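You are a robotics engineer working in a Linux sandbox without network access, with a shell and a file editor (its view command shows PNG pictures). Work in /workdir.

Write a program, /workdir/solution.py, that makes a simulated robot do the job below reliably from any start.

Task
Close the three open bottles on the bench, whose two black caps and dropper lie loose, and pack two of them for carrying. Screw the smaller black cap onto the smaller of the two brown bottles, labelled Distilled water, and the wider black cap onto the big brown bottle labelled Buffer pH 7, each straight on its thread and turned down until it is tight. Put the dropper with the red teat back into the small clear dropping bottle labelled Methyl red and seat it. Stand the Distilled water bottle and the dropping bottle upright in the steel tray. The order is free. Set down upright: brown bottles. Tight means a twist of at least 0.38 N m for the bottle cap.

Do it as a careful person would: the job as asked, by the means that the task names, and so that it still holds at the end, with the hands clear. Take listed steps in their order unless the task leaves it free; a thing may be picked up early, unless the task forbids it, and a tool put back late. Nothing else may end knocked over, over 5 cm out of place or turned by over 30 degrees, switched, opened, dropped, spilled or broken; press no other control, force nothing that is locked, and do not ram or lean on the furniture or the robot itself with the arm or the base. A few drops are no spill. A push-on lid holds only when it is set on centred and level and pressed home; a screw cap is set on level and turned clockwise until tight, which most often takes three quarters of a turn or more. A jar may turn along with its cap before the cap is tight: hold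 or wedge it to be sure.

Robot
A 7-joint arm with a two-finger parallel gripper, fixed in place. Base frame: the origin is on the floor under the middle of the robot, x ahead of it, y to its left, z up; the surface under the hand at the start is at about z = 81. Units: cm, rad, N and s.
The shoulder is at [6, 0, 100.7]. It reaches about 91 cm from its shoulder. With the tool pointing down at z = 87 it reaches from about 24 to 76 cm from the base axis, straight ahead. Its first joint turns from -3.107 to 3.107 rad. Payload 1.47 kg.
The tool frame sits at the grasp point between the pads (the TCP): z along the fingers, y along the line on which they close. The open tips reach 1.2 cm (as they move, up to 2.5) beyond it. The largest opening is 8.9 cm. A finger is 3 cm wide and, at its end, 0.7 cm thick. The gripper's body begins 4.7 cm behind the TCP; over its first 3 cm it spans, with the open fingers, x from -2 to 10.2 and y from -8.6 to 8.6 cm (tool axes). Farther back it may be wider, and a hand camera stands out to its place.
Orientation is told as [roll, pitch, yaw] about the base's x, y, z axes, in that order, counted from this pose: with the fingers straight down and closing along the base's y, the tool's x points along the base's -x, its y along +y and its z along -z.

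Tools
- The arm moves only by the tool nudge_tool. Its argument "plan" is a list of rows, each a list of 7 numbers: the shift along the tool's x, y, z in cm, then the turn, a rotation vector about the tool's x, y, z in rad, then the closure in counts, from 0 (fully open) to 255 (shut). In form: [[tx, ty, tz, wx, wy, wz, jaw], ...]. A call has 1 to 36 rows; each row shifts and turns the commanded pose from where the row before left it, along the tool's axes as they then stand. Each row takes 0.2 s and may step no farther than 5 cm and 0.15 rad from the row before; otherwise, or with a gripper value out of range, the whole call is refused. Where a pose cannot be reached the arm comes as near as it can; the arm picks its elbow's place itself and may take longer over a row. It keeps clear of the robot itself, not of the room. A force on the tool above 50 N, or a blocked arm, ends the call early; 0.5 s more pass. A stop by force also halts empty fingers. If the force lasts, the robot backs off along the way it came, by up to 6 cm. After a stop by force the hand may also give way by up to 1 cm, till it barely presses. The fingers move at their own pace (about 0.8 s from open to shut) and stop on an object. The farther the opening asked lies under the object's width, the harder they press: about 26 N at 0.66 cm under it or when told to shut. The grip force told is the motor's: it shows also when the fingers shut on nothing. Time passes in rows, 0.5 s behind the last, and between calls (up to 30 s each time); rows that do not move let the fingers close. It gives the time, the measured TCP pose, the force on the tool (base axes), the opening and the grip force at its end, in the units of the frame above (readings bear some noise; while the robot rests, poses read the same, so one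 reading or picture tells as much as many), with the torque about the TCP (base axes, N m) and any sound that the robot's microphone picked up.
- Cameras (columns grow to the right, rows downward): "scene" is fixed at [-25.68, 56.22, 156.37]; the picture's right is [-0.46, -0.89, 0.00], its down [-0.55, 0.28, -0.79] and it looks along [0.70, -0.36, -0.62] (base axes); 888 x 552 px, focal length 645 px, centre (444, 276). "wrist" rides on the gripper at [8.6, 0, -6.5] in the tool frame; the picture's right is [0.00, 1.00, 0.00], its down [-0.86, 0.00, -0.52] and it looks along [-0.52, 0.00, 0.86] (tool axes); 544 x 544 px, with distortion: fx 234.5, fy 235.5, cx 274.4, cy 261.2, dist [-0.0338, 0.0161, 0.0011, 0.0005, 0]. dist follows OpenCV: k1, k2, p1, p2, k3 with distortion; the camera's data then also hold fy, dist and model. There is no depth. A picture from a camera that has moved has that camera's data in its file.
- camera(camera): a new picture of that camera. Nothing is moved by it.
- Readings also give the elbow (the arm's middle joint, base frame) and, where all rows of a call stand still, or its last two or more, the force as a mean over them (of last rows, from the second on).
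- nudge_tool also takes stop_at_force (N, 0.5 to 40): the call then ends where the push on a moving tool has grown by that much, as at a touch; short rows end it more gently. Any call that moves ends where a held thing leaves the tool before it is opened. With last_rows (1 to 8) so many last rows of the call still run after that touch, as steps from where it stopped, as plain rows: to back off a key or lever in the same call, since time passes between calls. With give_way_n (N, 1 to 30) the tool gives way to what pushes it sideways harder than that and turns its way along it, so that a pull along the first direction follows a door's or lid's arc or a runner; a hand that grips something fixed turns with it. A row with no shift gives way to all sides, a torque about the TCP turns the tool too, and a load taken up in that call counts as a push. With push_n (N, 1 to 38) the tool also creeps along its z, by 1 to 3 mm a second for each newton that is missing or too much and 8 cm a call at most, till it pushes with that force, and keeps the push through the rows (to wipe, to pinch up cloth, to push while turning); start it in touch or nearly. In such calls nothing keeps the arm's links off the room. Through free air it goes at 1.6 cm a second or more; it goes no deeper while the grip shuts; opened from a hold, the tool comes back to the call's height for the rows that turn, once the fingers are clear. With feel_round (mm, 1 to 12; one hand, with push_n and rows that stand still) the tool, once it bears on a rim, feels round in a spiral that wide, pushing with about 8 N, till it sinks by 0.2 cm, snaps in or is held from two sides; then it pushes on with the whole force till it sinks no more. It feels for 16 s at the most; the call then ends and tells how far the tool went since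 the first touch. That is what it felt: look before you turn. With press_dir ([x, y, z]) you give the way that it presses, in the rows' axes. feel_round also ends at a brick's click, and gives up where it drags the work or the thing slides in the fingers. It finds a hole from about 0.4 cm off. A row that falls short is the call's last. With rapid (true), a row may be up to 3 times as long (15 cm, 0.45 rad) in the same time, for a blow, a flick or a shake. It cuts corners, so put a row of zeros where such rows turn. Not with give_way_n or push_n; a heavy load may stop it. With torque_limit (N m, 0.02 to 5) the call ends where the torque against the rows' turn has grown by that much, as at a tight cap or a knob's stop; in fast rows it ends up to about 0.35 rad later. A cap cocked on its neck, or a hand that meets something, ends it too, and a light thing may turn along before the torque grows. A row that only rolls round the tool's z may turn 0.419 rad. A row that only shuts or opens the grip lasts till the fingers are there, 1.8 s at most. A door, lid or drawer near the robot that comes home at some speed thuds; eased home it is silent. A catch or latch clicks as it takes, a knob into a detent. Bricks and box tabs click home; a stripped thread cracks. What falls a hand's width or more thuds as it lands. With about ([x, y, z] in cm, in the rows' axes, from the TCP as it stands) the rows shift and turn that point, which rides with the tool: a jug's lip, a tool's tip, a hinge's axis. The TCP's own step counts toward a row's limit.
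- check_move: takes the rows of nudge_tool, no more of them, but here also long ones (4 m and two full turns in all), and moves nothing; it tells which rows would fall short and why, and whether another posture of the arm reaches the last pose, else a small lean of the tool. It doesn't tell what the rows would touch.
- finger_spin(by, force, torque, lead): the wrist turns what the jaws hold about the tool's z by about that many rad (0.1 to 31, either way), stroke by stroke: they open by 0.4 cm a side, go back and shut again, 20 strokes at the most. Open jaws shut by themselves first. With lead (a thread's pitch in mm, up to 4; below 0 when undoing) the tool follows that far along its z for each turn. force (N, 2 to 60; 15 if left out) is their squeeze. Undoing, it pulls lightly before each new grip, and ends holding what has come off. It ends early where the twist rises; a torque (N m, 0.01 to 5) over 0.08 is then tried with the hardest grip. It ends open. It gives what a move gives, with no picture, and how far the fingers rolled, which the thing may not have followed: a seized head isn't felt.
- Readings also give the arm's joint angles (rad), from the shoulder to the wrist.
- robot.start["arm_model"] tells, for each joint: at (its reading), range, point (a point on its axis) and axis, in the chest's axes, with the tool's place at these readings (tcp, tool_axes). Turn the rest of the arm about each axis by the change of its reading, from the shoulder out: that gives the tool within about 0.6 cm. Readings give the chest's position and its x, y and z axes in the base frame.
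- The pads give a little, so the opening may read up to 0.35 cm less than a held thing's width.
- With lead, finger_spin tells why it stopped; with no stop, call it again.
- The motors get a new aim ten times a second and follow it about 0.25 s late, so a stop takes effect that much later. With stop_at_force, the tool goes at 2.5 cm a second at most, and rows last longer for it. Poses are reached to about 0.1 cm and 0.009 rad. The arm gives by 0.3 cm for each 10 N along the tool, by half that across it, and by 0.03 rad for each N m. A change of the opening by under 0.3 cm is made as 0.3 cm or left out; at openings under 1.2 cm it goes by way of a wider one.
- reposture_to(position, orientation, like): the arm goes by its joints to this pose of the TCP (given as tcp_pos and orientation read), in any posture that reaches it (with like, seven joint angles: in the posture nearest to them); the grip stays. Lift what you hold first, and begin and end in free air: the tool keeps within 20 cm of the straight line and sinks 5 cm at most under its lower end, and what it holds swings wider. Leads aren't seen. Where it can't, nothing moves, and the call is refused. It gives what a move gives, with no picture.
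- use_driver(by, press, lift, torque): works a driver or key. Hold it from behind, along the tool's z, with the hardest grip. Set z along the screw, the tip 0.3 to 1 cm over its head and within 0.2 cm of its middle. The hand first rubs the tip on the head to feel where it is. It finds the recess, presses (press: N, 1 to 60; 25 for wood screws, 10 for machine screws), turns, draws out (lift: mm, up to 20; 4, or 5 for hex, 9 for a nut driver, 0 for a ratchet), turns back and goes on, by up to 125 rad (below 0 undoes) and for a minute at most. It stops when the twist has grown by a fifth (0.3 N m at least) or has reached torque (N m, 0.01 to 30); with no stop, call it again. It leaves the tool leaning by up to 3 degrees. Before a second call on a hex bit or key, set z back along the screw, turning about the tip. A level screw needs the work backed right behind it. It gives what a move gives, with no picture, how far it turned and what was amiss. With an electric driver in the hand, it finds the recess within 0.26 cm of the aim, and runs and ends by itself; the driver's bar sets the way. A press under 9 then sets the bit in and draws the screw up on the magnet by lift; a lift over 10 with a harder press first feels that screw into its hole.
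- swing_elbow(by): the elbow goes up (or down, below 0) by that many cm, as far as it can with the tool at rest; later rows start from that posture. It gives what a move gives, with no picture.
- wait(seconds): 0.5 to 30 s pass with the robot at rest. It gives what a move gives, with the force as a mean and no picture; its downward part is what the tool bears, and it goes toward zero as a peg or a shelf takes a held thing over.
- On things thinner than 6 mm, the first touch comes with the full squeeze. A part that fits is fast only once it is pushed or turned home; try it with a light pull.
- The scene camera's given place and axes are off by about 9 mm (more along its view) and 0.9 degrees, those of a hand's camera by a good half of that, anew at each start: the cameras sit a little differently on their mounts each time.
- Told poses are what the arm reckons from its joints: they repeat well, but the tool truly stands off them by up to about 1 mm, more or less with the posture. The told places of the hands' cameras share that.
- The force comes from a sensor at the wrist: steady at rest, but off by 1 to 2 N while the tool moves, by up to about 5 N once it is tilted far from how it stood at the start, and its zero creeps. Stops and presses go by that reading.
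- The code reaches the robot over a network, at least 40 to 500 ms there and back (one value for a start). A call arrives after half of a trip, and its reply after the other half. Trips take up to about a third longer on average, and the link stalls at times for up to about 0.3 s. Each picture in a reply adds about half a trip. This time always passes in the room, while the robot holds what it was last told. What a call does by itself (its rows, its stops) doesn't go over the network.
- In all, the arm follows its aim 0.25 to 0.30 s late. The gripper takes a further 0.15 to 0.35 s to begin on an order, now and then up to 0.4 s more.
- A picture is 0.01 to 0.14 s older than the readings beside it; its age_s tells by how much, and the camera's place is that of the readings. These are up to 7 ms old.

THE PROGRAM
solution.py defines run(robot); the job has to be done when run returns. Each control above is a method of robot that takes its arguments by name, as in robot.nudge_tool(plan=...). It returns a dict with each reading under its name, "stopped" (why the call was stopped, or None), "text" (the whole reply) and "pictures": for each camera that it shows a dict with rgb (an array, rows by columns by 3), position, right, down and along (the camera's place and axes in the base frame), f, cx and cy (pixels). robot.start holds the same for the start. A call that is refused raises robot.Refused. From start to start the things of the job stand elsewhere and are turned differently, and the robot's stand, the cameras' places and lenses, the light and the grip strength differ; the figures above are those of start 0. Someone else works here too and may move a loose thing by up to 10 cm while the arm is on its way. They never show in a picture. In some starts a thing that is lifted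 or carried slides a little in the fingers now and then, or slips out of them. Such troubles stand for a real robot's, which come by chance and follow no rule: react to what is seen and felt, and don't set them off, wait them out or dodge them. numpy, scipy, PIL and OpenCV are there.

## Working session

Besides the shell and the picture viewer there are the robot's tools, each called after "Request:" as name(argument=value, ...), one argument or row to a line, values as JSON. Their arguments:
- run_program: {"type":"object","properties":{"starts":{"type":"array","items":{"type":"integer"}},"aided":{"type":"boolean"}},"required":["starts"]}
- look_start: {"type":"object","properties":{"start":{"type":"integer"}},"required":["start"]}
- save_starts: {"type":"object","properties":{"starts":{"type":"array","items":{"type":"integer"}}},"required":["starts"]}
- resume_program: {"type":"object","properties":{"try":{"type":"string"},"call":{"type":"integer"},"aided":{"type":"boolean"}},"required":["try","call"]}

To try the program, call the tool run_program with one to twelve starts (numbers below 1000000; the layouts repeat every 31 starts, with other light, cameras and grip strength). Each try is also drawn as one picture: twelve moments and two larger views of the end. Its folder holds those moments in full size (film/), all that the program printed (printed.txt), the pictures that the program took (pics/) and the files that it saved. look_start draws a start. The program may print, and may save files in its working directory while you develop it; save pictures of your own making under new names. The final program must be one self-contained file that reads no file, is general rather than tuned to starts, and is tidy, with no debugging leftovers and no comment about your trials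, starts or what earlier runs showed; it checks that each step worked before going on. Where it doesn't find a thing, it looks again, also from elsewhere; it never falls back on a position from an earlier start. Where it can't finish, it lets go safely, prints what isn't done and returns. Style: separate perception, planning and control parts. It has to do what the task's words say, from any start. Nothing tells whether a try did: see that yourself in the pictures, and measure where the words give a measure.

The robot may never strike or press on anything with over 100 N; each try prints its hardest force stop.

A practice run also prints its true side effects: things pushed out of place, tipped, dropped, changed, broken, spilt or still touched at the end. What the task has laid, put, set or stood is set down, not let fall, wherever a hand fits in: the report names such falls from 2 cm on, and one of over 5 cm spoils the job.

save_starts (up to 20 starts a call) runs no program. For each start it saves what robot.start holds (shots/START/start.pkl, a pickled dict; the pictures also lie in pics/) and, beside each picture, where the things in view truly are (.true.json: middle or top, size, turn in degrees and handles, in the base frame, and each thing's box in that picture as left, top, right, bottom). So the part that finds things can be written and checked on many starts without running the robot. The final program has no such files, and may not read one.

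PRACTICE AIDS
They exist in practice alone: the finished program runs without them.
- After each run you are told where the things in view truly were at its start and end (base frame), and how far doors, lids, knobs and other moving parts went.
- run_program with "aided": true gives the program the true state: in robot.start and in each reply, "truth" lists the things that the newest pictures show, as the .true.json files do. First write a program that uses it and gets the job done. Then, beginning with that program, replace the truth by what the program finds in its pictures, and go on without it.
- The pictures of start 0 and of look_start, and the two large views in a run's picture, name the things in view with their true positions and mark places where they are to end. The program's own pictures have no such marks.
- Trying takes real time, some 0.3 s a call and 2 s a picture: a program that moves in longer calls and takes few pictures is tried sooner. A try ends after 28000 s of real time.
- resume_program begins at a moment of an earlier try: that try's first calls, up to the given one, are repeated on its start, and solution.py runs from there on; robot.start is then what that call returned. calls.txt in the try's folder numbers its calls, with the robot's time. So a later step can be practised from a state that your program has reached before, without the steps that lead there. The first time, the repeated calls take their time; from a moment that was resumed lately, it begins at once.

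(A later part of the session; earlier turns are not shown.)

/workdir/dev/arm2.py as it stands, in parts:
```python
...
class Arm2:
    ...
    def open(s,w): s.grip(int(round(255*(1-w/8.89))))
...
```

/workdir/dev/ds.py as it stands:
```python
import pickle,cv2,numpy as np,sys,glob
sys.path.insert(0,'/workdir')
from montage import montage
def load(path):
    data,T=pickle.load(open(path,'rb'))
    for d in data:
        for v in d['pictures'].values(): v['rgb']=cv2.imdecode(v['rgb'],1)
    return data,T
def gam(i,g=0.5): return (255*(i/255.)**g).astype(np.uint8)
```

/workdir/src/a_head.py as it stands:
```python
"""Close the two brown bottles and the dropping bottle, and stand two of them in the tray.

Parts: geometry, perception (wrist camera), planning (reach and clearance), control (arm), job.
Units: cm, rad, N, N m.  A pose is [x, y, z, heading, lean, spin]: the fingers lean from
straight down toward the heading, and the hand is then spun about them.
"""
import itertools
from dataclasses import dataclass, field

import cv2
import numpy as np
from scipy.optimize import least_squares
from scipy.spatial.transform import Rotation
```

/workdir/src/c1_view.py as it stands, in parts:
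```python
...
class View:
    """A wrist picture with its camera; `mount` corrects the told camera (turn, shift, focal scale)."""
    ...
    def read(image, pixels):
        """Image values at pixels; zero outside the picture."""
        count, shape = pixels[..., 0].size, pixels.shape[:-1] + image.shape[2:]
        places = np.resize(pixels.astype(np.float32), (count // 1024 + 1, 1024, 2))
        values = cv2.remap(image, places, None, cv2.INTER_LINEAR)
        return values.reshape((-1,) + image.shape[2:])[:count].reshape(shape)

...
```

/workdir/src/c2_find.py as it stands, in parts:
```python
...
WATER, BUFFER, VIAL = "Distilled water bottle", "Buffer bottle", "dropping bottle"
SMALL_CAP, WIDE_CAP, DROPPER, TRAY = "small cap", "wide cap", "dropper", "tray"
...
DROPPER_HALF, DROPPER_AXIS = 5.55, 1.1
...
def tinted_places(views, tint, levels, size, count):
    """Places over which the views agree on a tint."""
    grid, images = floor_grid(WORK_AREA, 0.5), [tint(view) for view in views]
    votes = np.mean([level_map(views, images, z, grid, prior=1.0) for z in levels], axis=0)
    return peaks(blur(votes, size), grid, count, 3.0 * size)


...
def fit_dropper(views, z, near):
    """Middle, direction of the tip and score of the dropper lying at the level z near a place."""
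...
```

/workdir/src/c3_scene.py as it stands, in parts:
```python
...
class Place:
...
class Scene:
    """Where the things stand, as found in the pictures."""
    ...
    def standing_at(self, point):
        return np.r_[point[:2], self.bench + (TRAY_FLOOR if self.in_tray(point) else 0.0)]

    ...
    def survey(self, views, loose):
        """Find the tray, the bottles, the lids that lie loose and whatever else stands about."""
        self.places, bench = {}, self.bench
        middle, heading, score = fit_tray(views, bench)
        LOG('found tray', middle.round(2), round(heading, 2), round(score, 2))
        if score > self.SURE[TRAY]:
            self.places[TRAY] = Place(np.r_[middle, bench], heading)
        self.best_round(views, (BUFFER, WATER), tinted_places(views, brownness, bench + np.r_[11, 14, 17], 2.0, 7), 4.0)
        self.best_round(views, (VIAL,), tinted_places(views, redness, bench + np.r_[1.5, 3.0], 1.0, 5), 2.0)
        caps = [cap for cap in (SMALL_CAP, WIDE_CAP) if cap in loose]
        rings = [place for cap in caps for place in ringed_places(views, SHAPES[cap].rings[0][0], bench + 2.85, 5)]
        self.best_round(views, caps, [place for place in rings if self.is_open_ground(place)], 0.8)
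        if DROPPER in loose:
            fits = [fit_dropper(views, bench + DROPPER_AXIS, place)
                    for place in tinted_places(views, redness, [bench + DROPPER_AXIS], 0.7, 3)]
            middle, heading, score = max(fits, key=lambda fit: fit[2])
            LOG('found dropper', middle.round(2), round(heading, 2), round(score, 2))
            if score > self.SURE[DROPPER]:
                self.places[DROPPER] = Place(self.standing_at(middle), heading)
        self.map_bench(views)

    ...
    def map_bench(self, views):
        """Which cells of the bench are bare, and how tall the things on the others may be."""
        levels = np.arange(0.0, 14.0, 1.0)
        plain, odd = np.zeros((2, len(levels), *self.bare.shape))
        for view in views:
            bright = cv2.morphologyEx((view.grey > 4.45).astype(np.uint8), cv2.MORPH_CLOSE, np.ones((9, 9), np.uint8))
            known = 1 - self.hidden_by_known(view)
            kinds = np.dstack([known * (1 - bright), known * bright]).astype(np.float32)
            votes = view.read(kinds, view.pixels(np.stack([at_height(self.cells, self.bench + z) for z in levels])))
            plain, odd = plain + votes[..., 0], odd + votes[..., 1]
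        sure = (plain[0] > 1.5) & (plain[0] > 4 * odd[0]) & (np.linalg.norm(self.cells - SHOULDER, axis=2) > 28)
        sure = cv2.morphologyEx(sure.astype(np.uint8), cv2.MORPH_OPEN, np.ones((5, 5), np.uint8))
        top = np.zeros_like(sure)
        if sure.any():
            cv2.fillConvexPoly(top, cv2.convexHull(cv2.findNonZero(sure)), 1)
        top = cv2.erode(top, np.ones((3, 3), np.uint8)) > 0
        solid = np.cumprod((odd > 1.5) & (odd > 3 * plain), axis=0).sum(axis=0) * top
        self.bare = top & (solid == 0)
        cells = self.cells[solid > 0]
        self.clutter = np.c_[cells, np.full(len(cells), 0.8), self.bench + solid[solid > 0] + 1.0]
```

View /workdir/view/a.png

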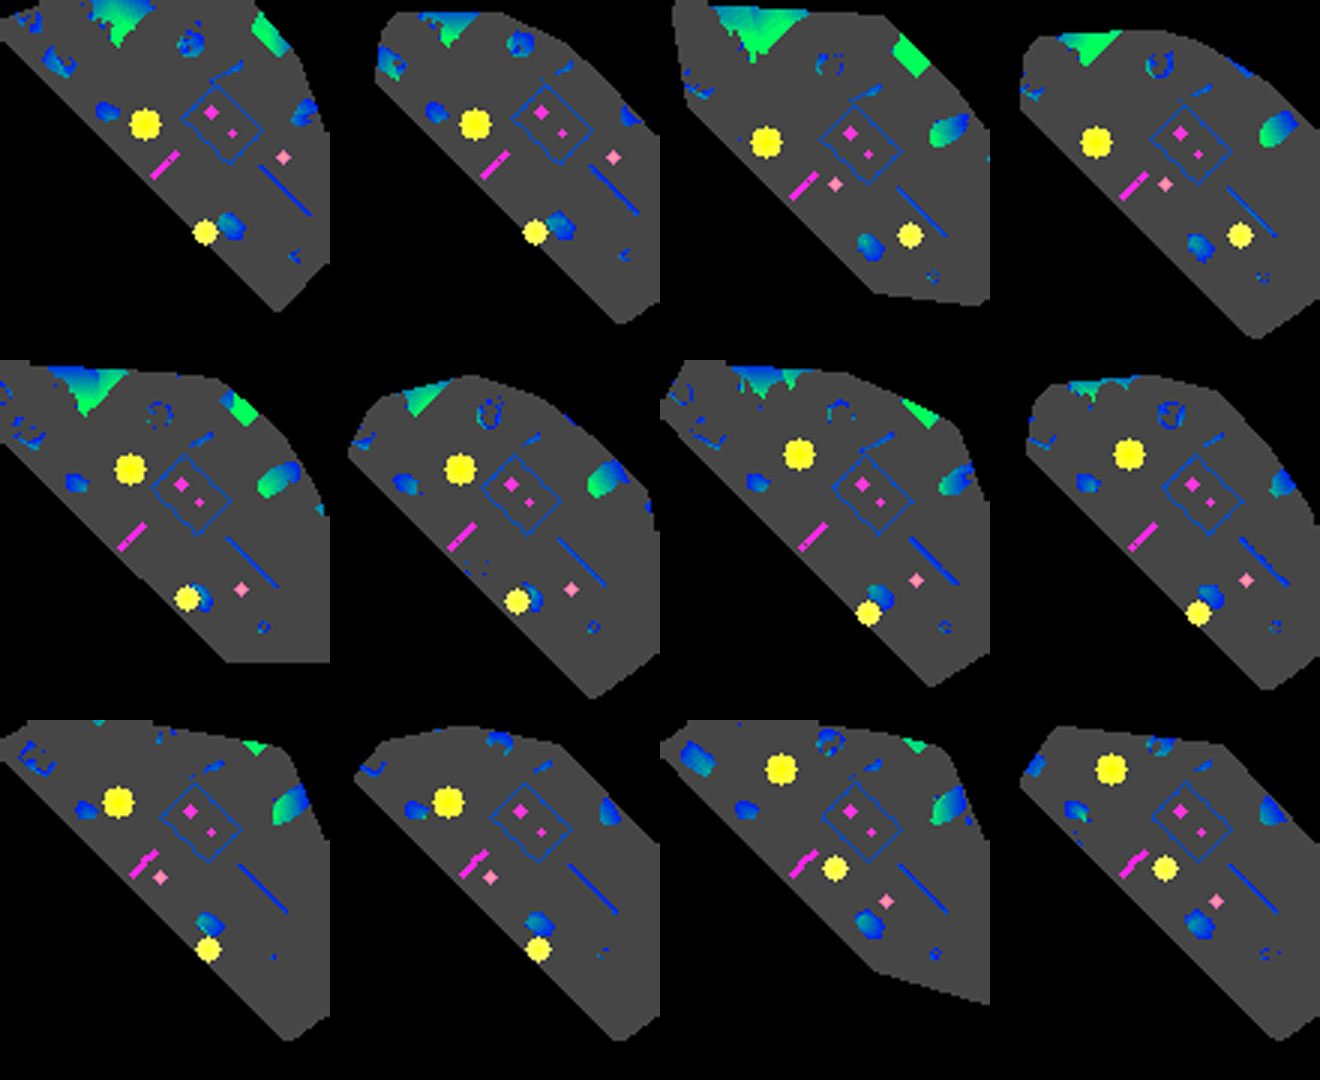

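```bash
cd /workdir && python - <<'EOF'
s=open('src/c3_scene.py').read()
s=s.replace('''        cells = self.cells[solid > 0]
''','''        count, blobs = cv2.connectedComponents((solid > 0).astype(np.uint8))
        for blob in range(1, count):                     # a flat mark has the same outline in all views
            near, far = (cv2.dilate((blobs == blob).astype(np.uint8), np.ones((k, k), np.uint8)) for k in (3, 7))
            ring = far > near
            share = odd[0][ring].sum() / (odd[0] + plain[0] + 1e-6)[ring].sum()
            BL.append((self.cells[blobs == blob].mean(0), (blobs == blob).sum(), solid[blobs == blob].max(), share))
        cells = self.cells[solid > 0]
''')
s=s.replace('''        if DROPPER in loose:
            fits = [fit_dropper(views, bench + DROPPER_AXIS, place)
                    for place in tinted_places(views, redness, [bench + DROPPER_AXIS], 0.7, 3)]
            middle, heading, score = max(fits, key=lambda fit: fit[2])
            LOG('found dropper', middle.round(2), round(heading, 2), round(score, 2))
            if score > self.SURE[DROPPER]:
                self.places[DROPPER] = Place(self.standing_at(middle), heading)
''','''        reds = tinted_places(views, redness, [bench + DROPPER_AXIS], 0.7, 8) if DROPPER in loose else []
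        for place in filter(self.is_open_ground, reds):
            middle, heading, score = fit_dropper(views, bench + DROPPER_AXIS, place)
            LOG('found dropper', middle.round(2), round(heading, 2), round(score, 2))
            if score > self.SURE[DROPPER]:
                self.places[DROPPER] = Place(self.standing_at(middle), heading)
                break
''')
open('src/c3_scene.py','w').write(s)
EOF
cat > dev/t_blob.py <<'EOF'
exec(open('dev/ds.py').read())
exec(''.join(open('src/'+f).read() for f in('a_head.py','b_geom.py','c1_view.py','c2_find.py','c3_scene.py')))
LOG=lambda *a:None
cal=pickle.load(open('dev/cal.pkl','rb')); K={'buffer':BUFFER,'water':WATER,'vial':VIAL,'cap_s':SMALL_CAP,'cap_b':WIDE_CAP,'tray':TRAY,'dropper':DROPPER}
N={'powder':(-20,-22),'stain':(25,-22),'pestle':(11,12),'mortar':(-16,20),'beaker':(26,11),'tube':(-30,-2),'wbeaker':(-48,-14),'sponge':(52,-24)}; R={}
for f,(m,b) in cal.items():
    data,T=load(f); sv=[View(d,m) for d in data if d['tag']=='survey']
    for n in (7,4):
        sc=Scene(); sc.bench=b; BL=[]
        for k,v in K.items(): sc.places[v]=Place(np.r_[T[k]['c'][:2],81],{'tray':-np.pi/4,'dropper':np.pi/4}.get(k,0))
        sc.map_bench(sv[:n])
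        for c,a,h,sh in BL:
            d=c-T['tray']['c'][:2]; uv=np.array([d[1]-d[0],d[0]+d[1]])/2**.5
            nm=min(N,key=lambda k:np.linalg.norm(uv-N[k])); nm=nm if np.linalg.norm(uv-N[nm])<7 else 'other' if abs(uv[0])<45 and uv[1]<10 else None
            if nm: R.setdefault((nm,n),[]).append('%d/%d/%.2f'%(a,h,sh)+(str(uv.round()) if nm=='other' else ''))
for k in sorted(R): print(k,' '.join(R[k][:22]))
EOF
python dev/t_blob.py
```

```text
('beaker', 4) 60/10/0.07 36/11/0.12 29/10/0.17 4/2/0.47 40/7/0.11 39/7/0.06 38/8/0.14 3/6/0.25 57/9/0.10 2/1/0.36 68/10/0.10 64/12/0.09 1/1/0.37 1/1/0.13 41/9/0.07 35/9/0.10 1/1/0.17 1/1/0.21 25/9/0.21 1/2/0.30 1/1/0.46 1/1/0.19
('beaker', 7) 56/9/0.12 15/8/0.26 4/2/0.29 1/1/0.42 1/1/0.31 1/8/0.29 9/6/0.26 7/4/0.39 16/8/0.27 2/7/0.32 6/6/0.28 3/1/0.53 34/8/0.23 8/8/0.31 1/7/0.21 1/4/0.32 15/4/0.34 1/1/0.42 46/10/0.11 2/1/0.36 70/9/0.11 50/10/0.12
('mortar', 4) 25/4/0.26 99/14/0.30 105/14/0.23 53/9/0.27 46/7/0.14 57/8/0.18 26/5/0.24 68/10/0.28 46/8/0.24 73/10/0.26 70/9/0.19 89/12/0.30 109/14/0.23 112/14/0.20 47/9/0.28
('mortar', 7) 50/7/0.24 97/14/0.28 104/14/0.24 76/11/0.25 105/14/0.35 99/12/0.33 100/14/0.39 107/13/0.28 70/10/0.24 113/13/0.25 100/14/0.36 132/14/0.31 122/14/0.25 116/14/0.24 90/11/0.26
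('other', 4) 34/8/0.00[-28. -21.] 2/2/0.47[ -6. -31.] 1/1/0.45[-10. -27.] 1/3/0.31[ -3. -29.] 1/2/0.17[ -8. -24.] 2/4/0.60[44. -0.] 2/2/0.25[ 21. -31.] 1/1/0.07[ 25. -30.] 1/2/0.12[ 22. -31.] 1/8/0.60[43.  3.] 20/14/0.53[ -2. -29.] 1/11/0.73[  3. -32.] 6/4/0.22[ 23. -31.] 6/8/0.30[45. -6.] 3/9/0.50[43. -4.] 3/4/0.47[-22. -30.] 11/9/0.59[ -9. -28.] 3/5/0.44[ -4. -28.] 1/2/0.23[ -7. -24.]
('other', 7) 1/2/0.26[ 30. -27.] 37/9/0.00[-27. -21.] 1/10/0.56[44. -2.] 1/4/0.19[-29. -25.] 3/2/0.14[-31. -22.] 1/2/0.21[-30. -20.] 1/1/0.26[-10. -27.]
('pestle', 4) 1/3/0.03 12/5/0.02 1/3/0.07 12/5/0.05 11/5/0.04 12/5/0.04 13/5/0.05 13/5/0.07 9/4/0.14 15/5/0.04 2/4/0.06 15/5/0.05 15/5/0.04 13/5/0.04 14/4/0.05 14/5/0.04 15/5/0.04 13/5/0.06
('pestle', 7) 18/5/0.04 21/6/0.02 15/5/0.03 20/5/0.03 2/3/0.05 16/4/0.04 2/3/0.06 16/5/0.06 2/2/0.04 15/4/0.06 3/4/0.14 17/5/0.05 4/4/0.08 16/5/0.07 5/4/0.11 17/6/0.05 2/3/0.05 19/5/0.01 2/3/0.06 18/5/0.04 1/3/0.05 18/5/0.02
('powder', 4) 63/8/0.00 59/8/0.00 51/7/0.00 57/7/0.00 67/7/0.00 59/9/0.00 63/7/0.00 70/10/0.01 43/7/0.00 61/9/0.00 58/7/0.00 64/11/0.00 47/10/0.03 3/6/0.44
('powder', 7) 61/8/0.00 59/10/0.00 50/8/0.00 53/12/0.00 68/8/0.00 61/10/0.00 60/8/0.00 68/11/0.05 40/12/0.00 59/9/0.00 58/8/0.00 58/10/0.00 60/10/0.00
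('sponge', 4) 64/12/0.05 19/9/0.17 1/1/0.34 19/7/0.13 1/2/0.30 15/7/0.14 3/2/0.25 19/4/0.13 31/6/0.16 13/4/0.14 11/8/0.19 60/11/0.11 50/8/0.15 3/3/0.23 12/3/0.05 3/4/0.16 12/4/0.06
('sponge', 7) 57/8/0.11 21/9/0.15 3/2/0.27 25/7/0.18 2/2/0.41 8/3/0.41 18/7/0.21 1/1/0.47 5/3/0.46 40/6/0.19 1/1/0.45 85/8/0.06 24/6/0.20 6/3/0.48 28/8/0.22 13/5/0.47 69/11/0.04 66/12/0.05 14/3/0.11 26/7/0.15 16/4/0.33 6/4/0.16
('stain', 4) 39/6/0.00 44/7/0.01 1/1/0.23 40/7/0.00 38/11/0.00 44/11/0.00 41/10/0.00 41/7/0.00 25/7/0.08 3/4/0.04 40/10/0.00 40/6/0.00 38/6/0.00
('stain', 7) 40/6/0.00 39/7/0.01 37/7/0.00 35/5/0.00 39/6/0.01 36/5/0.00 38/6/0.00 36/6/0.03 3/4/0.03 37/6/0.00 30/5/0.00 31/5/0.00
('tube', 4) 38/4/0.00 33/5/0.00 32/4/0.00 41/4/0.00 34/3/0.00 33/3/0.00 47/3/0.00 44/4/0.00 51/4/0.00 49/4/0.00 36/4/0.00 40/4/0.00 34/4/0.00 33/3/0.00 49/5/0.07
('tube', 7) 34/2/0.00 33/4/0.01 34/4/0.00 46/3/0.01 33/3/0.00 33/3/0.01 37/3/0.00 39/4/0.00 50/4/0.01 50/4/0.00 33/2/0.00 36/3/0.00 32/4/0.00 33/3/0.00 51/4/0.04
('wbeaker', 4) 9/6/0.04 5/8/0.11 1/2/0.34 9/8/0.06 2/6/0.21 1/1/0.31 4/3/0.14 2/6/0.15 2/1/0.16 3/4/0.19 3/2/0.11 1/1/0.09 1/3/0.23 3/1/0.12 14/6/0.04 15/6/0.07 1/1/0.13 11/6/0.07 7/6/0.07 8/4/0.08 1/1/0.16 2/4/0.17
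('wbeaker', 7) 9/6/0.14 5/8/0.26 1/2/0.43 9/8/0.21 8/6/0.15 3/4/0.12 10/4/0.07 5/3/0.10 1/1/0.25 13/7/0.16 11/6/0.10 7/5/0.08 6/5/0.15 1/1/0.22 1/1/0.21 1/5/0.16 17/9/0.21
```

```bash
cd /workdir; ls; wc -l src/*; cat src/a_head.py src/b_geom.py src/c1_view.py
```

```text
dev
montage.py
pics
runs
shots
solution.py
src
start0
tools_list.py
view
   14 src/a_head.py
  138 src/b_geom.py
  140 src/c1_view.py
  215 src/c2_find.py
  161 src/c3_scene.py
  100 src/d_plan.py
   84 src/e_arm.py
  852 total
"""Close the two brown bottles and the dropping bottle, and stand two of them in the tray.

Parts: geometry, perception (wrist camera), planning (reach and clearance), control (arm), job.
Units: cm, rad, N, N m.  A pose is [x, y, z, heading, lean, spin]: the fingers lean from
straight down toward the heading, and the hand is then spun about them.
"""
import itertools
from dataclasses import dataclass, field

import cv2
import numpy as np
from scipy.optimize import least_squares
from scipy.spatial.transform import Rotation


# ======================================================================================
# Geometry
# ======================================================================================

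UP = np.array([0.0, 0.0, 1.0])
SHOULDER = np.array([6.0, 0.0])
READ_ZERO = np.diag([-1.0, 1.0, -1.0])      # tool axes at which the orientation reads zero
MAX_OPENING = 8.89


class Trouble(Exception):
    """A step did not work out."""


def rot_z(angle):
    c, s = np.cos(angle), np.sin(angle)
    return np.array([[c, -s, 0.0], [s, c, 0.0], [0.0, 0.0, 1.0]])


def rotvec(matrix):
    return Rotation.from_matrix(matrix).as_rotvec()


def unit(angle):
    return np.array([np.cos(angle), np.sin(angle)])


def wrap(angle):
    return (angle + np.pi) % (2 * np.pi) - np.pi


def azimuth(point):
    return float(np.arctan2(point[1] - SHOULDER[1], point[0] - SHOULDER[0]))


def radius(point):
    return float(np.linalg.norm(point[:2] - SHOULDER))


def frame(pose):
    """Tool axes (columns, base frame) of a pose."""
    c, s = np.cos(pose[4]), np.sin(pose[4])
    return rot_z(pose[3]) @ np.array([[c, 0.0, s], [0.0, -1.0, 0.0], [s, 0.0, -c]]) @ rot_z(pose[5])


def pose_with(point, in_tool, heading, lean, spin):
    """The pose that brings the point `in_tool` of the hand to `point`."""
    pose = np.array([0.0, 0.0, 0.0, heading, lean, spin])
    pose[:3] = np.asarray(point) - frame(pose) @ np.asarray(in_tool)
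    return pose


def shifted(pose, shift):
    return np.r_[pose[:3] + shift, pose[3:]]


def spun(pose, spin):
    return np.r_[pose[:5], spin]


def read_tool(reply):
    """Measured TCP and tool axes."""
    axes = Rotation.from_euler("xyz", reply["orientation"]).as_matrix() @ READ_ZERO
    return np.array(reply["tcp_pos"], float), axes


def tip_reach(opening):
    """How far the finger tips stand beyond the TCP."""
    return float(np.interp(opening, [2.3, 3.3, 4.4, 5.4, 7.2, 8.9], [2.5, 2.45, 2.37, 2.2, 1.81, 1.24]))


def hand_balls(opening):
    """The hand as balls [x, y, z, r] in the tool frame."""
    tip, half = tip_reach(opening), opening / 2
    balls = [(8.4, 0, -7.3, 2.4), (5.0, 0, -9.5, 2.0), (0, 0, -14, 4.2), (0, 0, -18, 4.4),
             (0, 0, -22, 4.6), (0, 0, -26, 4.8), (0, 0, -6.7, 2.0)]
    for side in (-1, 1):
        balls += [(0, side * 3.0, -6.7, 2.0), (0, side * 1.5, -10.2, 3.75),
                  (0, side * (half + 1.9), tip - 6.1, 1.8), (0, side * (half / 2 + 2.8), tip - 8.4, 1.9),
                  (0, side * (half + 1.3), tip - 4.4, 1.5)]
        balls += [(x, side * (half + 0.35), tip - 0.4, 0.4) for x in (-1.1, 0, 1.1)]
        balls += [(x, side * (half + 0.5), tip - 1.5, 0.6) for x in (-0.95, 0.95)]
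        balls += [(x, side * (half + 0.8), tip - 2.8, 0.9) for x in (-0.7, 0.7)]
    return np.array(balls, float)


class Chain:
    """Forward and inverse kinematics from the robot's own arm model."""

    def __init__(self, start):
        model, chest = start["arm_model"], np.array(start["chest position"])
        self.home = np.array(model["at"])
        self.limits = np.array(model["range"])
        self.points = np.array(model["point"]) + chest
        self.axes = np.array([np.array(a) / np.linalg.norm(a) for a in model["axis"]])
        self.tcp = np.array(model["tcp"]) + chest
        self.tool = Rotation.from_matrix(np.array(model["tool_axes"]).T).as_matrix()
        self.cross = [np.cross(np.eye(3), a) for a in self.axes]
        self.square = [k @ k for k in self.cross]

    def forward(self, joints):
        """TCP, tool axes, and each joint's point and axis."""
        turn, shift = np.eye(3), np.zeros(3)
        points, axes = np.empty((7, 3)), np.empty((7, 3))
        for i, angle in enumerate(joints - self.home):
            points[i], axes[i] = turn @ self.points[i] + shift, turn @ self.axes[i]
            turn = turn @ (np.eye(3) + np.sin(angle) * self.cross[i] + (1 - np.cos(angle)) * self.square[i])
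            shift = points[i] - turn @ self.points[i]
        return turn @ self.tcp + shift, turn @ self.tool, points, axes

    def solve(self, pose, joints=None):
        """Joint angles for a pose, near `joints` or else with the elbow up; None if out of reach."""
        if joints is None:
            joints = np.array([azimuth(pose), 0.2, 0.0, 1.4, 0.0, 1.2 - pose[4],
                               pose[5] - (pose[3] - azimuth(pose)) * np.cos(pose[4])])
        goal = frame(pose)
        for _ in range(40):
            tcp, tool, points, axes = self.forward(joints)
            error = np.r_[pose[:3] - tcp, 25 * rotvec(goal @ tool.T)]
            if np.linalg.norm(error) < 0.05:
                return joints
            jacobian = np.vstack([np.cross(axes, tcp - points).T, 25 * axes.T])
            step = jacobian.T @ np.linalg.solve(jacobian @ jacobian.T + 2 * np.eye(6), error)
            joints = joints + step * min(1.0, 0.4 / np.abs(step).max())
        return None

    def within_limits(self, joints, margin=0.03):
        return bool(np.all(joints > self.limits[:, 0] + margin) and np.all(joints < self.limits[:, 1] - margin))

    def balls(self, joints):
        """Forearm and wrist as balls [x, y, z, r] in the base frame."""
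        _, _, points, axes = self.forward(joints)
        wrist = points[5]
        balls = [[*(wrist - axes[4] * back), r] for back, r in ((5, 7.5), (11, 6.5), (17, 5.5), (23, 5.5))]
        balls += [[*(wrist + axes[5] * side), 5.5] for side in (-4, 4)]
        return np.array(balls + [[*points[3], 8.0]])


# ======================================================================================
# Perception
# ======================================================================================

BENCH_GUESS = 81.0
WORK_AREA = (-20.0, -30.0, 90.0, 90.0)      # x, y from; x, y to


def floor_grid(area, step):
    """Points [x, y] of a grid over an area, as rows (y) by columns (x)."""
    return np.stack(np.meshgrid(np.arange(area[0], area[2], step), np.arange(area[1], area[3], step)), axis=-1)


def at_height(points, z):
    return np.concatenate([points, np.broadcast_to(z, points.shape[:-1])[..., None]], axis=-1)


def blur(image, sigma):
    return cv2.GaussianBlur(image, (0, 0), sigma)


class View:
    """A wrist picture with its camera; `mount` corrects the told camera (turn, shift, focal scale)."""

    def __init__(self, reply, mount, load=np.zeros((0, 4))):
        self.told = reply["pictures"]["wrist"]
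        self.tcp, self.tool = read_tool(reply)
        self.remount(mount)
        rgb = self.told["rgb"].astype(np.float32)
        rgb *= 190.0 / np.median(rgb[-50:, 200:350].reshape(-1, 3), axis=0)      # the hand's body is white
        self.colour = np.log(rgb + 10.0)
        self.grey = self.colour.mean(axis=2)
        smooth = blur(self.colour, 0.8)
        self.slope = np.dstack([cv2.Sobel(smooth, -1, dx, 1 - dx, scale=0.125) for dx in (1, 0)])
        self.free = self.mask_hand(np.vstack([hand_balls(reply["width"]), load]))

    def remount(self, mount):
        told = np.array([self.told["right"], self.told["down"], self.told["along"]])
        self.axes = Rotation.from_rotvec(mount[:3]).as_matrix() @ told
        self.place = np.array(self.told["position"]) + mount[3:6] @ told
        self.focal = np.array([self.told["f"], self.told.get("fy", self.told["f"])]) * (1 + mount[6])
        self.centre = np.array([self.told["cx"], self.told["cy"]])

    def mask_hand(self, balls):
        """1 where the picture shows the room, 0 where the hand or its load is in the way."""
        free = np.ones(self.grey.shape, np.float32)
        free[int(0.81 * len(free)):] = 0
        for ball in balls[balls[:, 2] > -7]:
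            centre = self.tcp + self.tool @ ball[:3]
            size = self.focal[0] * (ball[3] + 0.8) / np.linalg.norm(centre - self.place)
            cv2.circle(free, tuple(int(v) for v in self.pixels(centre)), int(1.15 * size), 0, -1)
        return free

    def distort(self, flat):
        k1, k2, p1, p2, k3 = self.told.get("dist", np.zeros(5))
        x, y = flat[..., 0], flat[..., 1]
        rr = x * x + y * y
        radial = 1 + rr * (k1 + rr * (k2 + rr * k3))
        return np.stack([x * radial + 2 * p1 * x * y + p2 * (rr + 2 * x * x),
                         y * radial + p1 * (rr + 2 * y * y) + 2 * p2 * x * y], axis=-1)

    def pixels(self, points):
        seen = (points - self.place) @ self.axes.T
        flat = np.clip(seen[..., :2] / np.maximum(seen[..., 2:], 1e-3), -2.0, 2.0)
        return self.distort(flat) * self.focal + self.centre

    def on_plane(self, pixels, z):
        """Where the rays of these pixels meet the level z."""
        flat = bent = (pixels - self.centre) / self.focal
        for _ in range(4):
            flat = flat + bent - self.distort(flat)
        rays = at_height(flat, 1.0) @ self.axes
        return self.place[:2] + rays[..., :2] * (z - self.place[2]) / rays[..., 2:]

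    @staticmethod
    def read(image, pixels):
        """Image values at pixels; zero outside the picture."""
        count, shape = pixels[..., 0].size, pixels.shape[:-1] + image.shape[2:]
        places = np.resize(pixels.astype(np.float32), (count // 1024 + 1, 1024, 2))
        values = cv2.remap(image, places, None, cv2.INTER_LINEAR)
        return values.reshape((-1,) + image.shape[2:])[:count].reshape(shape)

    def sees(self, pixels):
        return self.read(self.free, pixels) > 0.99


def bench_matches(views, bench, reach):
    """Pixel pairs that show the same patch of the bench top in two views."""
    step, half = 0.16, 14
    grid = at_height(floor_grid(WORK_AREA, step), bench)
    maps = []
    for view in views:
        pixels = view.pixels(grid)
        grey = view.read(view.grey, pixels)
        near = np.linalg.norm(grid - view.place, axis=2) < 1.7 * (view.place[2] - bench)
        usable = cv2.erode((view.sees(pixels) & near).astype(np.uint8), np.ones((2 * half + 9,) * 2, np.uint8))
        maps.append((np.clip(blur(grey, 1.0) - blur(grey, 5.0), -0.08, 0.08), usable))
    matches, wide = [], half + reach
    for i, j in itertools.combinations(range(len(views)), 2):
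        both = (maps[i][1] & maps[j][1])[wide:-wide:2 * half, wide:-wide:2 * half]
        found = []
        for row, col in np.argwhere(both) * 2 * half + wide:
            fit = cv2.matchTemplate(maps[j][0][row - wide:row + wide + 1, col - wide:col + wide + 1],
                                    maps[i][0][row - half:row + half + 1, col - half:col + half + 1],
                                    cv2.TM_CCOEFF_NORMED)
            r, c = np.unravel_index(np.argmax(fit), fit.shape)
            if fit[r, c] > 0.6 and 0 < r < 2 * reach and 0 < c < 2 * reach:
                shift = np.array([c + peak_offset(*fit[r, c - 1:c + 2]), r + peak_offset(*fit[r - 1:r + 2, c])])
                found.append((grid[row, col], grid[row, col] + np.r_[(shift - reach) * step, 0.0]))
        if found:
            found = np.array(found)
            matches.append((i, views[i].pixels(found[:, 0]), j, views[j].pixels(found[:, 1])))
    return matches


def peak_offset(before, peak, after):
    return 0.5 * (after - before) / np.maximum(2 * peak - before - after, 1e-9)


def calibrate(views):
    """The camera's true mount and the bench height that make the views agree on the bench top."""
    spread = np.array([0.01, 0.01, 0.01, 0.5, 0.5, 0.5, 0.005, 0.5])
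    first = values = np.r_[np.zeros(7), BENCH_GUESS]

    def misfit(values, matches):
        for view in views:
            view.remount(values)
        gaps = [views[i].on_plane(a, values[7]) - views[j].on_plane(b, values[7]) for i, a, j, b in matches]
        return np.r_[np.concatenate(gaps).ravel(), 0.1 * (values - first) / spread]

    for reach, scale in ((18, 0.4), (5, 0.1), (4, 0.06)):
        matches = bench_matches(views, values[7], reach)
        if sum(len(match[1]) for match in matches) < 30:
            raise Trouble("the camera could not be calibrated")
        values = least_squares(misfit, values, args=(matches,), loss="cauchy", f_scale=scale, x_scale=spread).x
        residual = misfit(values, matches)
    calibrate.info = (len(residual) // 2, np.median(np.abs(residual)))
    return values[:7], float(values[7])
```

```bash
cd /workdir; cat src/c2_find.py
```

```text
@dataclass(frozen=True)
class Shape:
    """A round, upright thing; heights count from its foot."""
    rings: tuple            # (radius, height) of its outline
    posts: tuple            # (radius, top) of cylinders that hold it
    grip_width: float       # width where it is gripped
    grip_floor: float       # the fingers stay above this

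    @property
    def height(self):
        return self.posts[-1][1]

    @property
    def girth(self):
        return self.posts[0][0]


WATER, BUFFER, VIAL = "Distilled water bottle", "Buffer bottle", "dropping bottle"
SMALL_CAP, WIDE_CAP, DROPPER, TRAY = "small cap", "wide cap", "dropper", "tray"
LID_OF = {WATER: SMALL_CAP, BUFFER: WIDE_CAP, VIAL: DROPPER}
SHAPES = {
    BUFFER: Shape(((5.0, 1.0), (5.0, 15.0), (4.87, 16.3), (4.54, 17.4), (3.9, 18.4), (2.9, 19.2)),
                  ((5.0, 17.5), (4.3, 19.2), (2.9, 20.0), (2.2, 22.7)), 3.35, 20.55),
    WATER: Shape(((3.95, 1.0), (3.95, 12.3), (3.83, 13.3), (3.48, 14.4), (2.78, 15.3)),
                 ((4.0, 14.4), (3.4, 15.5), (2.5, 16.3), (1.8, 19.2)), 2.45, 17.0),
    VIAL: Shape(((2.66, 0.3), (2.66, 4.9), (2.46, 5.7), (1.96, 6.35), (1.38, 8.35)),
                ((2.55, 5.7), (2.1, 6.4), (1.35, 8.4)), 2.5, 7.05),
    SMALL_CAP: Shape(((1.7, 0.0), (1.7, 2.7)), ((1.75, 2.7),), 3.38, 0.4),
    WIDE_CAP: Shape(((2.13, 0.0), (2.13, 2.7)), ((2.2, 2.7),), 4.2, 0.4),
}
LID_RISE = {WATER: 0.35, BUFFER: 0.35, VIAL: 3.95}      # how much taller a bottle is once closed
TRAY_HALF, TRAY_RIM, TRAY_FLOOR = np.array([11.6, 8.6]), 4.2, 0.35
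DROPPER_HALF, DROPPER_AXIS = 5.55, 1.1


def outline(view, rings, foot):
    """Points on the outline of a round thing as the view sees it, with their pixels and outward normals."""
    around = unit(np.linspace(0, 2 * np.pi, 72, endpoint=False)).T
    points = np.concatenate([at_height(r * around, z) for r, z in rings]) + foot
    seen = (points - view.place) @ view.axes.T
    if seen[:, 2].min() < 2.0:
        return np.zeros((0, 3)), np.zeros((0, 2)), np.zeros((0, 2))
    flat = seen[:, :2] / seen[:, 2:]
    hull = cv2.convexHull(flat.astype(np.float32), clockwise=False, returnPoints=False).ravel()
    hull = np.r_[hull, hull[0]]
    along = np.r_[0, np.cumsum(np.linalg.norm(np.diff(flat[hull], axis=0), axis=1))] * view.focal[0]
    marks = np.linspace(0, along[-1], int(np.clip(along[-1] / 2.5, 16, 200)), endpoint=False)
    weighted = np.c_[points[hull], np.ones(len(hull))] / seen[hull, 2:]
    spread = np.stack([np.interp(marks, along, column) for column in weighted.T], axis=1)
    points = spread[:, :3] / spread[:, 3:]
    pixels = view.pixels(points)
    tangents = np.roll(pixels, -1, axis=0) - np.roll(pixels, 1, axis=0)
    normals = tangents[:, ::-1] * [1, -1] / (np.linalg.norm(tangents, axis=1, keepdims=True) + 1e-9)
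    return points, pixels, normals


def edge_profiles(view, pixels, normals, span):
    """How much an edge along the outline stands out from what lies beyond it, every half pixel across it."""
    offsets = np.arange(-span, span + 0.25, 0.5)
    slope = view.read(view.slope, pixels[:, None] + normals[:, None] * offsets[:, None])
    across = np.linalg.norm(slope[..., :3] * normals[:, None, :1] + slope[..., 3:] * normals[:, None, 1:], axis=2)
    edges = across ** 2 / (np.sum(slope ** 2, axis=2) + 0.06 ** 2) * np.sqrt(across / (across + 0.25))
    return edges - cv2.blur(edges, (13, 1), anchor=(1, 0))


def slide_outline(views, shape, foot, reach, step):
    """Slide a shape over a level square round `foot`; gives the best foot and its score."""
    shifts = floor_grid((-reach, -reach, reach + step / 2, reach + step / 2), step).reshape(-1, 2)
    total, count = np.zeros(len(shifts)), 0
    for view in views:
        points, pixels, normals = outline(view, shape.rings, foot)
        seen = view.sees(pixels)
        if seen.sum() < 6:
            continue
        points, pixels, normals = points[seen], pixels[seen], normals[seen]
        gain = np.stack([np.sum((view.pixels(points + 0.1 * e) - pixels) * normals, axis=1) / 0.1
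                         for e in np.eye(3)[:2]], axis=1)
        span = 6.0 + np.ceil(np.abs(gain).sum(axis=1).max() * (reach + step))
        columns = (2 * (gain @ shifts.T + span)).astype(np.float32)
        rows = np.repeat(np.arange(len(pixels), dtype=np.float32)[:, None], len(shifts), axis=1)
        total += cv2.remap(edge_profiles(view, pixels, normals, span), columns, rows, cv2.INTER_LINEAR).sum(axis=0)
        count += len(pixels)
    best = int(np.argmax(total))
    return foot + np.r_[shifts[best], 0.0], float(total[best] / (count + 15))


def fit_round(views, shape, foot, reach):
    while reach > 0.3:
        foot, _ = slide_outline(views, shape, foot, reach, reach / 20)
        reach /= 4
    return slide_outline(views, shape, foot, 0.3, 0.02)


def redness(view):
    r, g, b = np.moveaxis(view.colour, 2, 0)
    return np.clip((r - np.maximum(g, b) - 0.3) / 0.3, 0, 1) * np.clip((r - 4.1) / 0.3, 0, 1)


def brownness(view):
    r, _, b = np.moveaxis(blur(view.colour, 1.5), 2, 0)
    return np.clip((r - b - 0.06) / 0.15, 0, 1) * np.clip((4.3 - r) / 0.3, 0, 1)


def brightness(view):
    return np.clip((view.grey - 4.2) / 0.6, 0, 1)


def ridges(view):
    return np.clip((view.grey - blur(view.grey, 8.0)) / 0.35, -0.3, 1)


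def level_map(views, images, z, grid, prior=0.3):
    """Mean of one image per view over the views that see each grid point at the level z."""
    points, total, count = at_height(grid, z), 0.0, prior
    for view, image in zip(views, images):
        pixels = view.pixels(points)
        seen = view.sees(pixels)
        total, count = total + view.read(image, pixels) * seen, count + seen
    return (total / count).astype(np.float32)


def peaks(score, grid, count, apart):
    """The highest places of a map that lie some way apart."""
    score, found = score.copy(), []
    for _ in range(count):
        place = grid[np.unravel_index(np.argmax(score), score.shape)]
        score[np.linalg.norm(grid - place, axis=2) < apart] = -np.inf
        found.append(place)
    return found


def square(centre, half):
    return centre[0] - half, centre[1] - half, centre[0] + half, centre[1] + half


def tinted_places(views, tint, levels, size, count):
    """Places over which the views agree on a tint."""
    grid, images = floor_grid(WORK_AREA, 0.5), [tint(view) for view in views]
    votes = np.mean([level_map(views, images, z, grid, prior=1.0) for z in levels], axis=0)
    return peaks(blur(votes, size), grid, count, 3.0 * size)


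def ringed_places(views, r, z, count):
    """Places where the views agree on a ring of edges at the level z."""
    step = 0.15
    grid, total, seen = floor_grid(WORK_AREA, step), 0.0, 1.0
    offsets = floor_grid((-20, -20, 21, 21), 1.0) @ [step, 1j * step]
    band = np.exp(-((np.abs(offsets) - r) / 0.15) ** 2)
    ring = band * np.exp(2j * np.angle(offsets)) / band.sum()
    for view in views:
        pixels = view.pixels(at_height(grid, z))
        grey, shown = view.read(view.grey, pixels), view.sees(pixels)
        slope = cv2.Sobel(grey, -1, 1, 0, scale=0.125) + 1j * cv2.Sobel(grey, -1, 0, 1, scale=0.125)
        total, seen = total + shown * slope ** 2 / (np.abs(slope) ** 2 + 0.02 ** 2), seen + shown
    edges = total / seen
    return peaks(cv2.filter2D(edges.real, -1, ring.real) + cv2.filter2D(edges.imag, -1, ring.imag), grid, count, 2.0)


def match_flat(maps, grid, pattern, half, angles):
    """Best place, angle and score of a flat pattern(along, across) that gives one weight image per map."""
    step = grid[0, 1, 0] - grid[0, 0, 0]
    count = int(half / step)
    offsets, best = floor_grid((-count, -count, count + 1, count + 1), 1.0) * step, (None, 0.0, -np.inf)
    for angle in angles:
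        weights = pattern(offsets @ unit(angle), offsets @ unit(angle + np.pi / 2))
        score = sum(cv2.filter2D(image, -1, weight, borderType=cv2.BORDER_CONSTANT)
                    for image, weight in zip(maps, weights))
        where = np.unravel_index(np.argmax(score), score.shape)
        if score[where] > best[2]:
            best = grid[where], float(angle), float(score[where])
    return best


def contrast(inside, outside):
    return inside / inside.sum() - outside / outside.sum()


def tray_pattern(along, across):
    corner = np.stack([np.abs(along), np.abs(across)], axis=-1) - (TRAY_HALF - 2.7)
    out = np.linalg.norm(np.maximum(corner, 0), axis=-1) + np.minimum(corner.max(axis=-1), 0) - 2.7
    return [contrast(np.exp(-((out + 0.4) / 0.35) ** 2), np.exp(-((out - 0.5) / 0.35) ** 2))]


def dropper_pattern(along, across):
    def band(first, last, width):
        return np.clip((np.minimum(along - first, last - along) + 0.1) / 0.2, 0, 1) * np.exp(-(across / width) ** 4)
    teat, glass = band(-5.5, -2.65, 0.7), band(-2.3, -0.45, 0.65) + band(-0.45, 5.4, 0.3)
    return [0.5 * contrast(teat, np.maximum(band(-6.3, -1.8, 1.5) - teat, 0)),
            0.5 * contrast(glass, np.maximum(band(-0.4, 6.2, 1.0) - glass, 0))]


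def fit_tray(views, bench, near=None):
    """Middle, direction of the long side and score."""
    images = [brightness(view) for view in views]
    if near is None:
        grid = floor_grid(WORK_AREA, 0.4)
        near = match_flat([level_map(views, images, bench + TRAY_RIM, grid)], grid, tray_pattern, 15.0,
                          np.arange(0, np.pi, 0.06))
    grid = floor_grid(square(near[0], 17.0), 0.12)
    return match_flat([level_map(views, images, bench + TRAY_RIM, grid, 0.01)], grid, tray_pattern, 15.0,
                      near[1] + np.arange(-0.08, 0.081, 0.01))


def fit_dropper(views, z, near):
    """Middle, direction of the tip and score of the dropper lying at the level z near a place."""
    images = [[tint(view) for view in views] for tint in (redness, ridges)]
    angles, half = np.arange(-np.pi, np.pi, 0.06), 11.0
    for step in (0.15, 0.05):
        grid = floor_grid(square(near, half), step)
        maps = [level_map(views, layer, z, grid, 0.01) for layer in images]
        near, angle, score = match_flat(maps, grid, dropper_pattern, 6.5, angles)
        angles, half = angle + np.arange(-0.06, 0.061, 0.01), 7.0
    return near, angle, score
```

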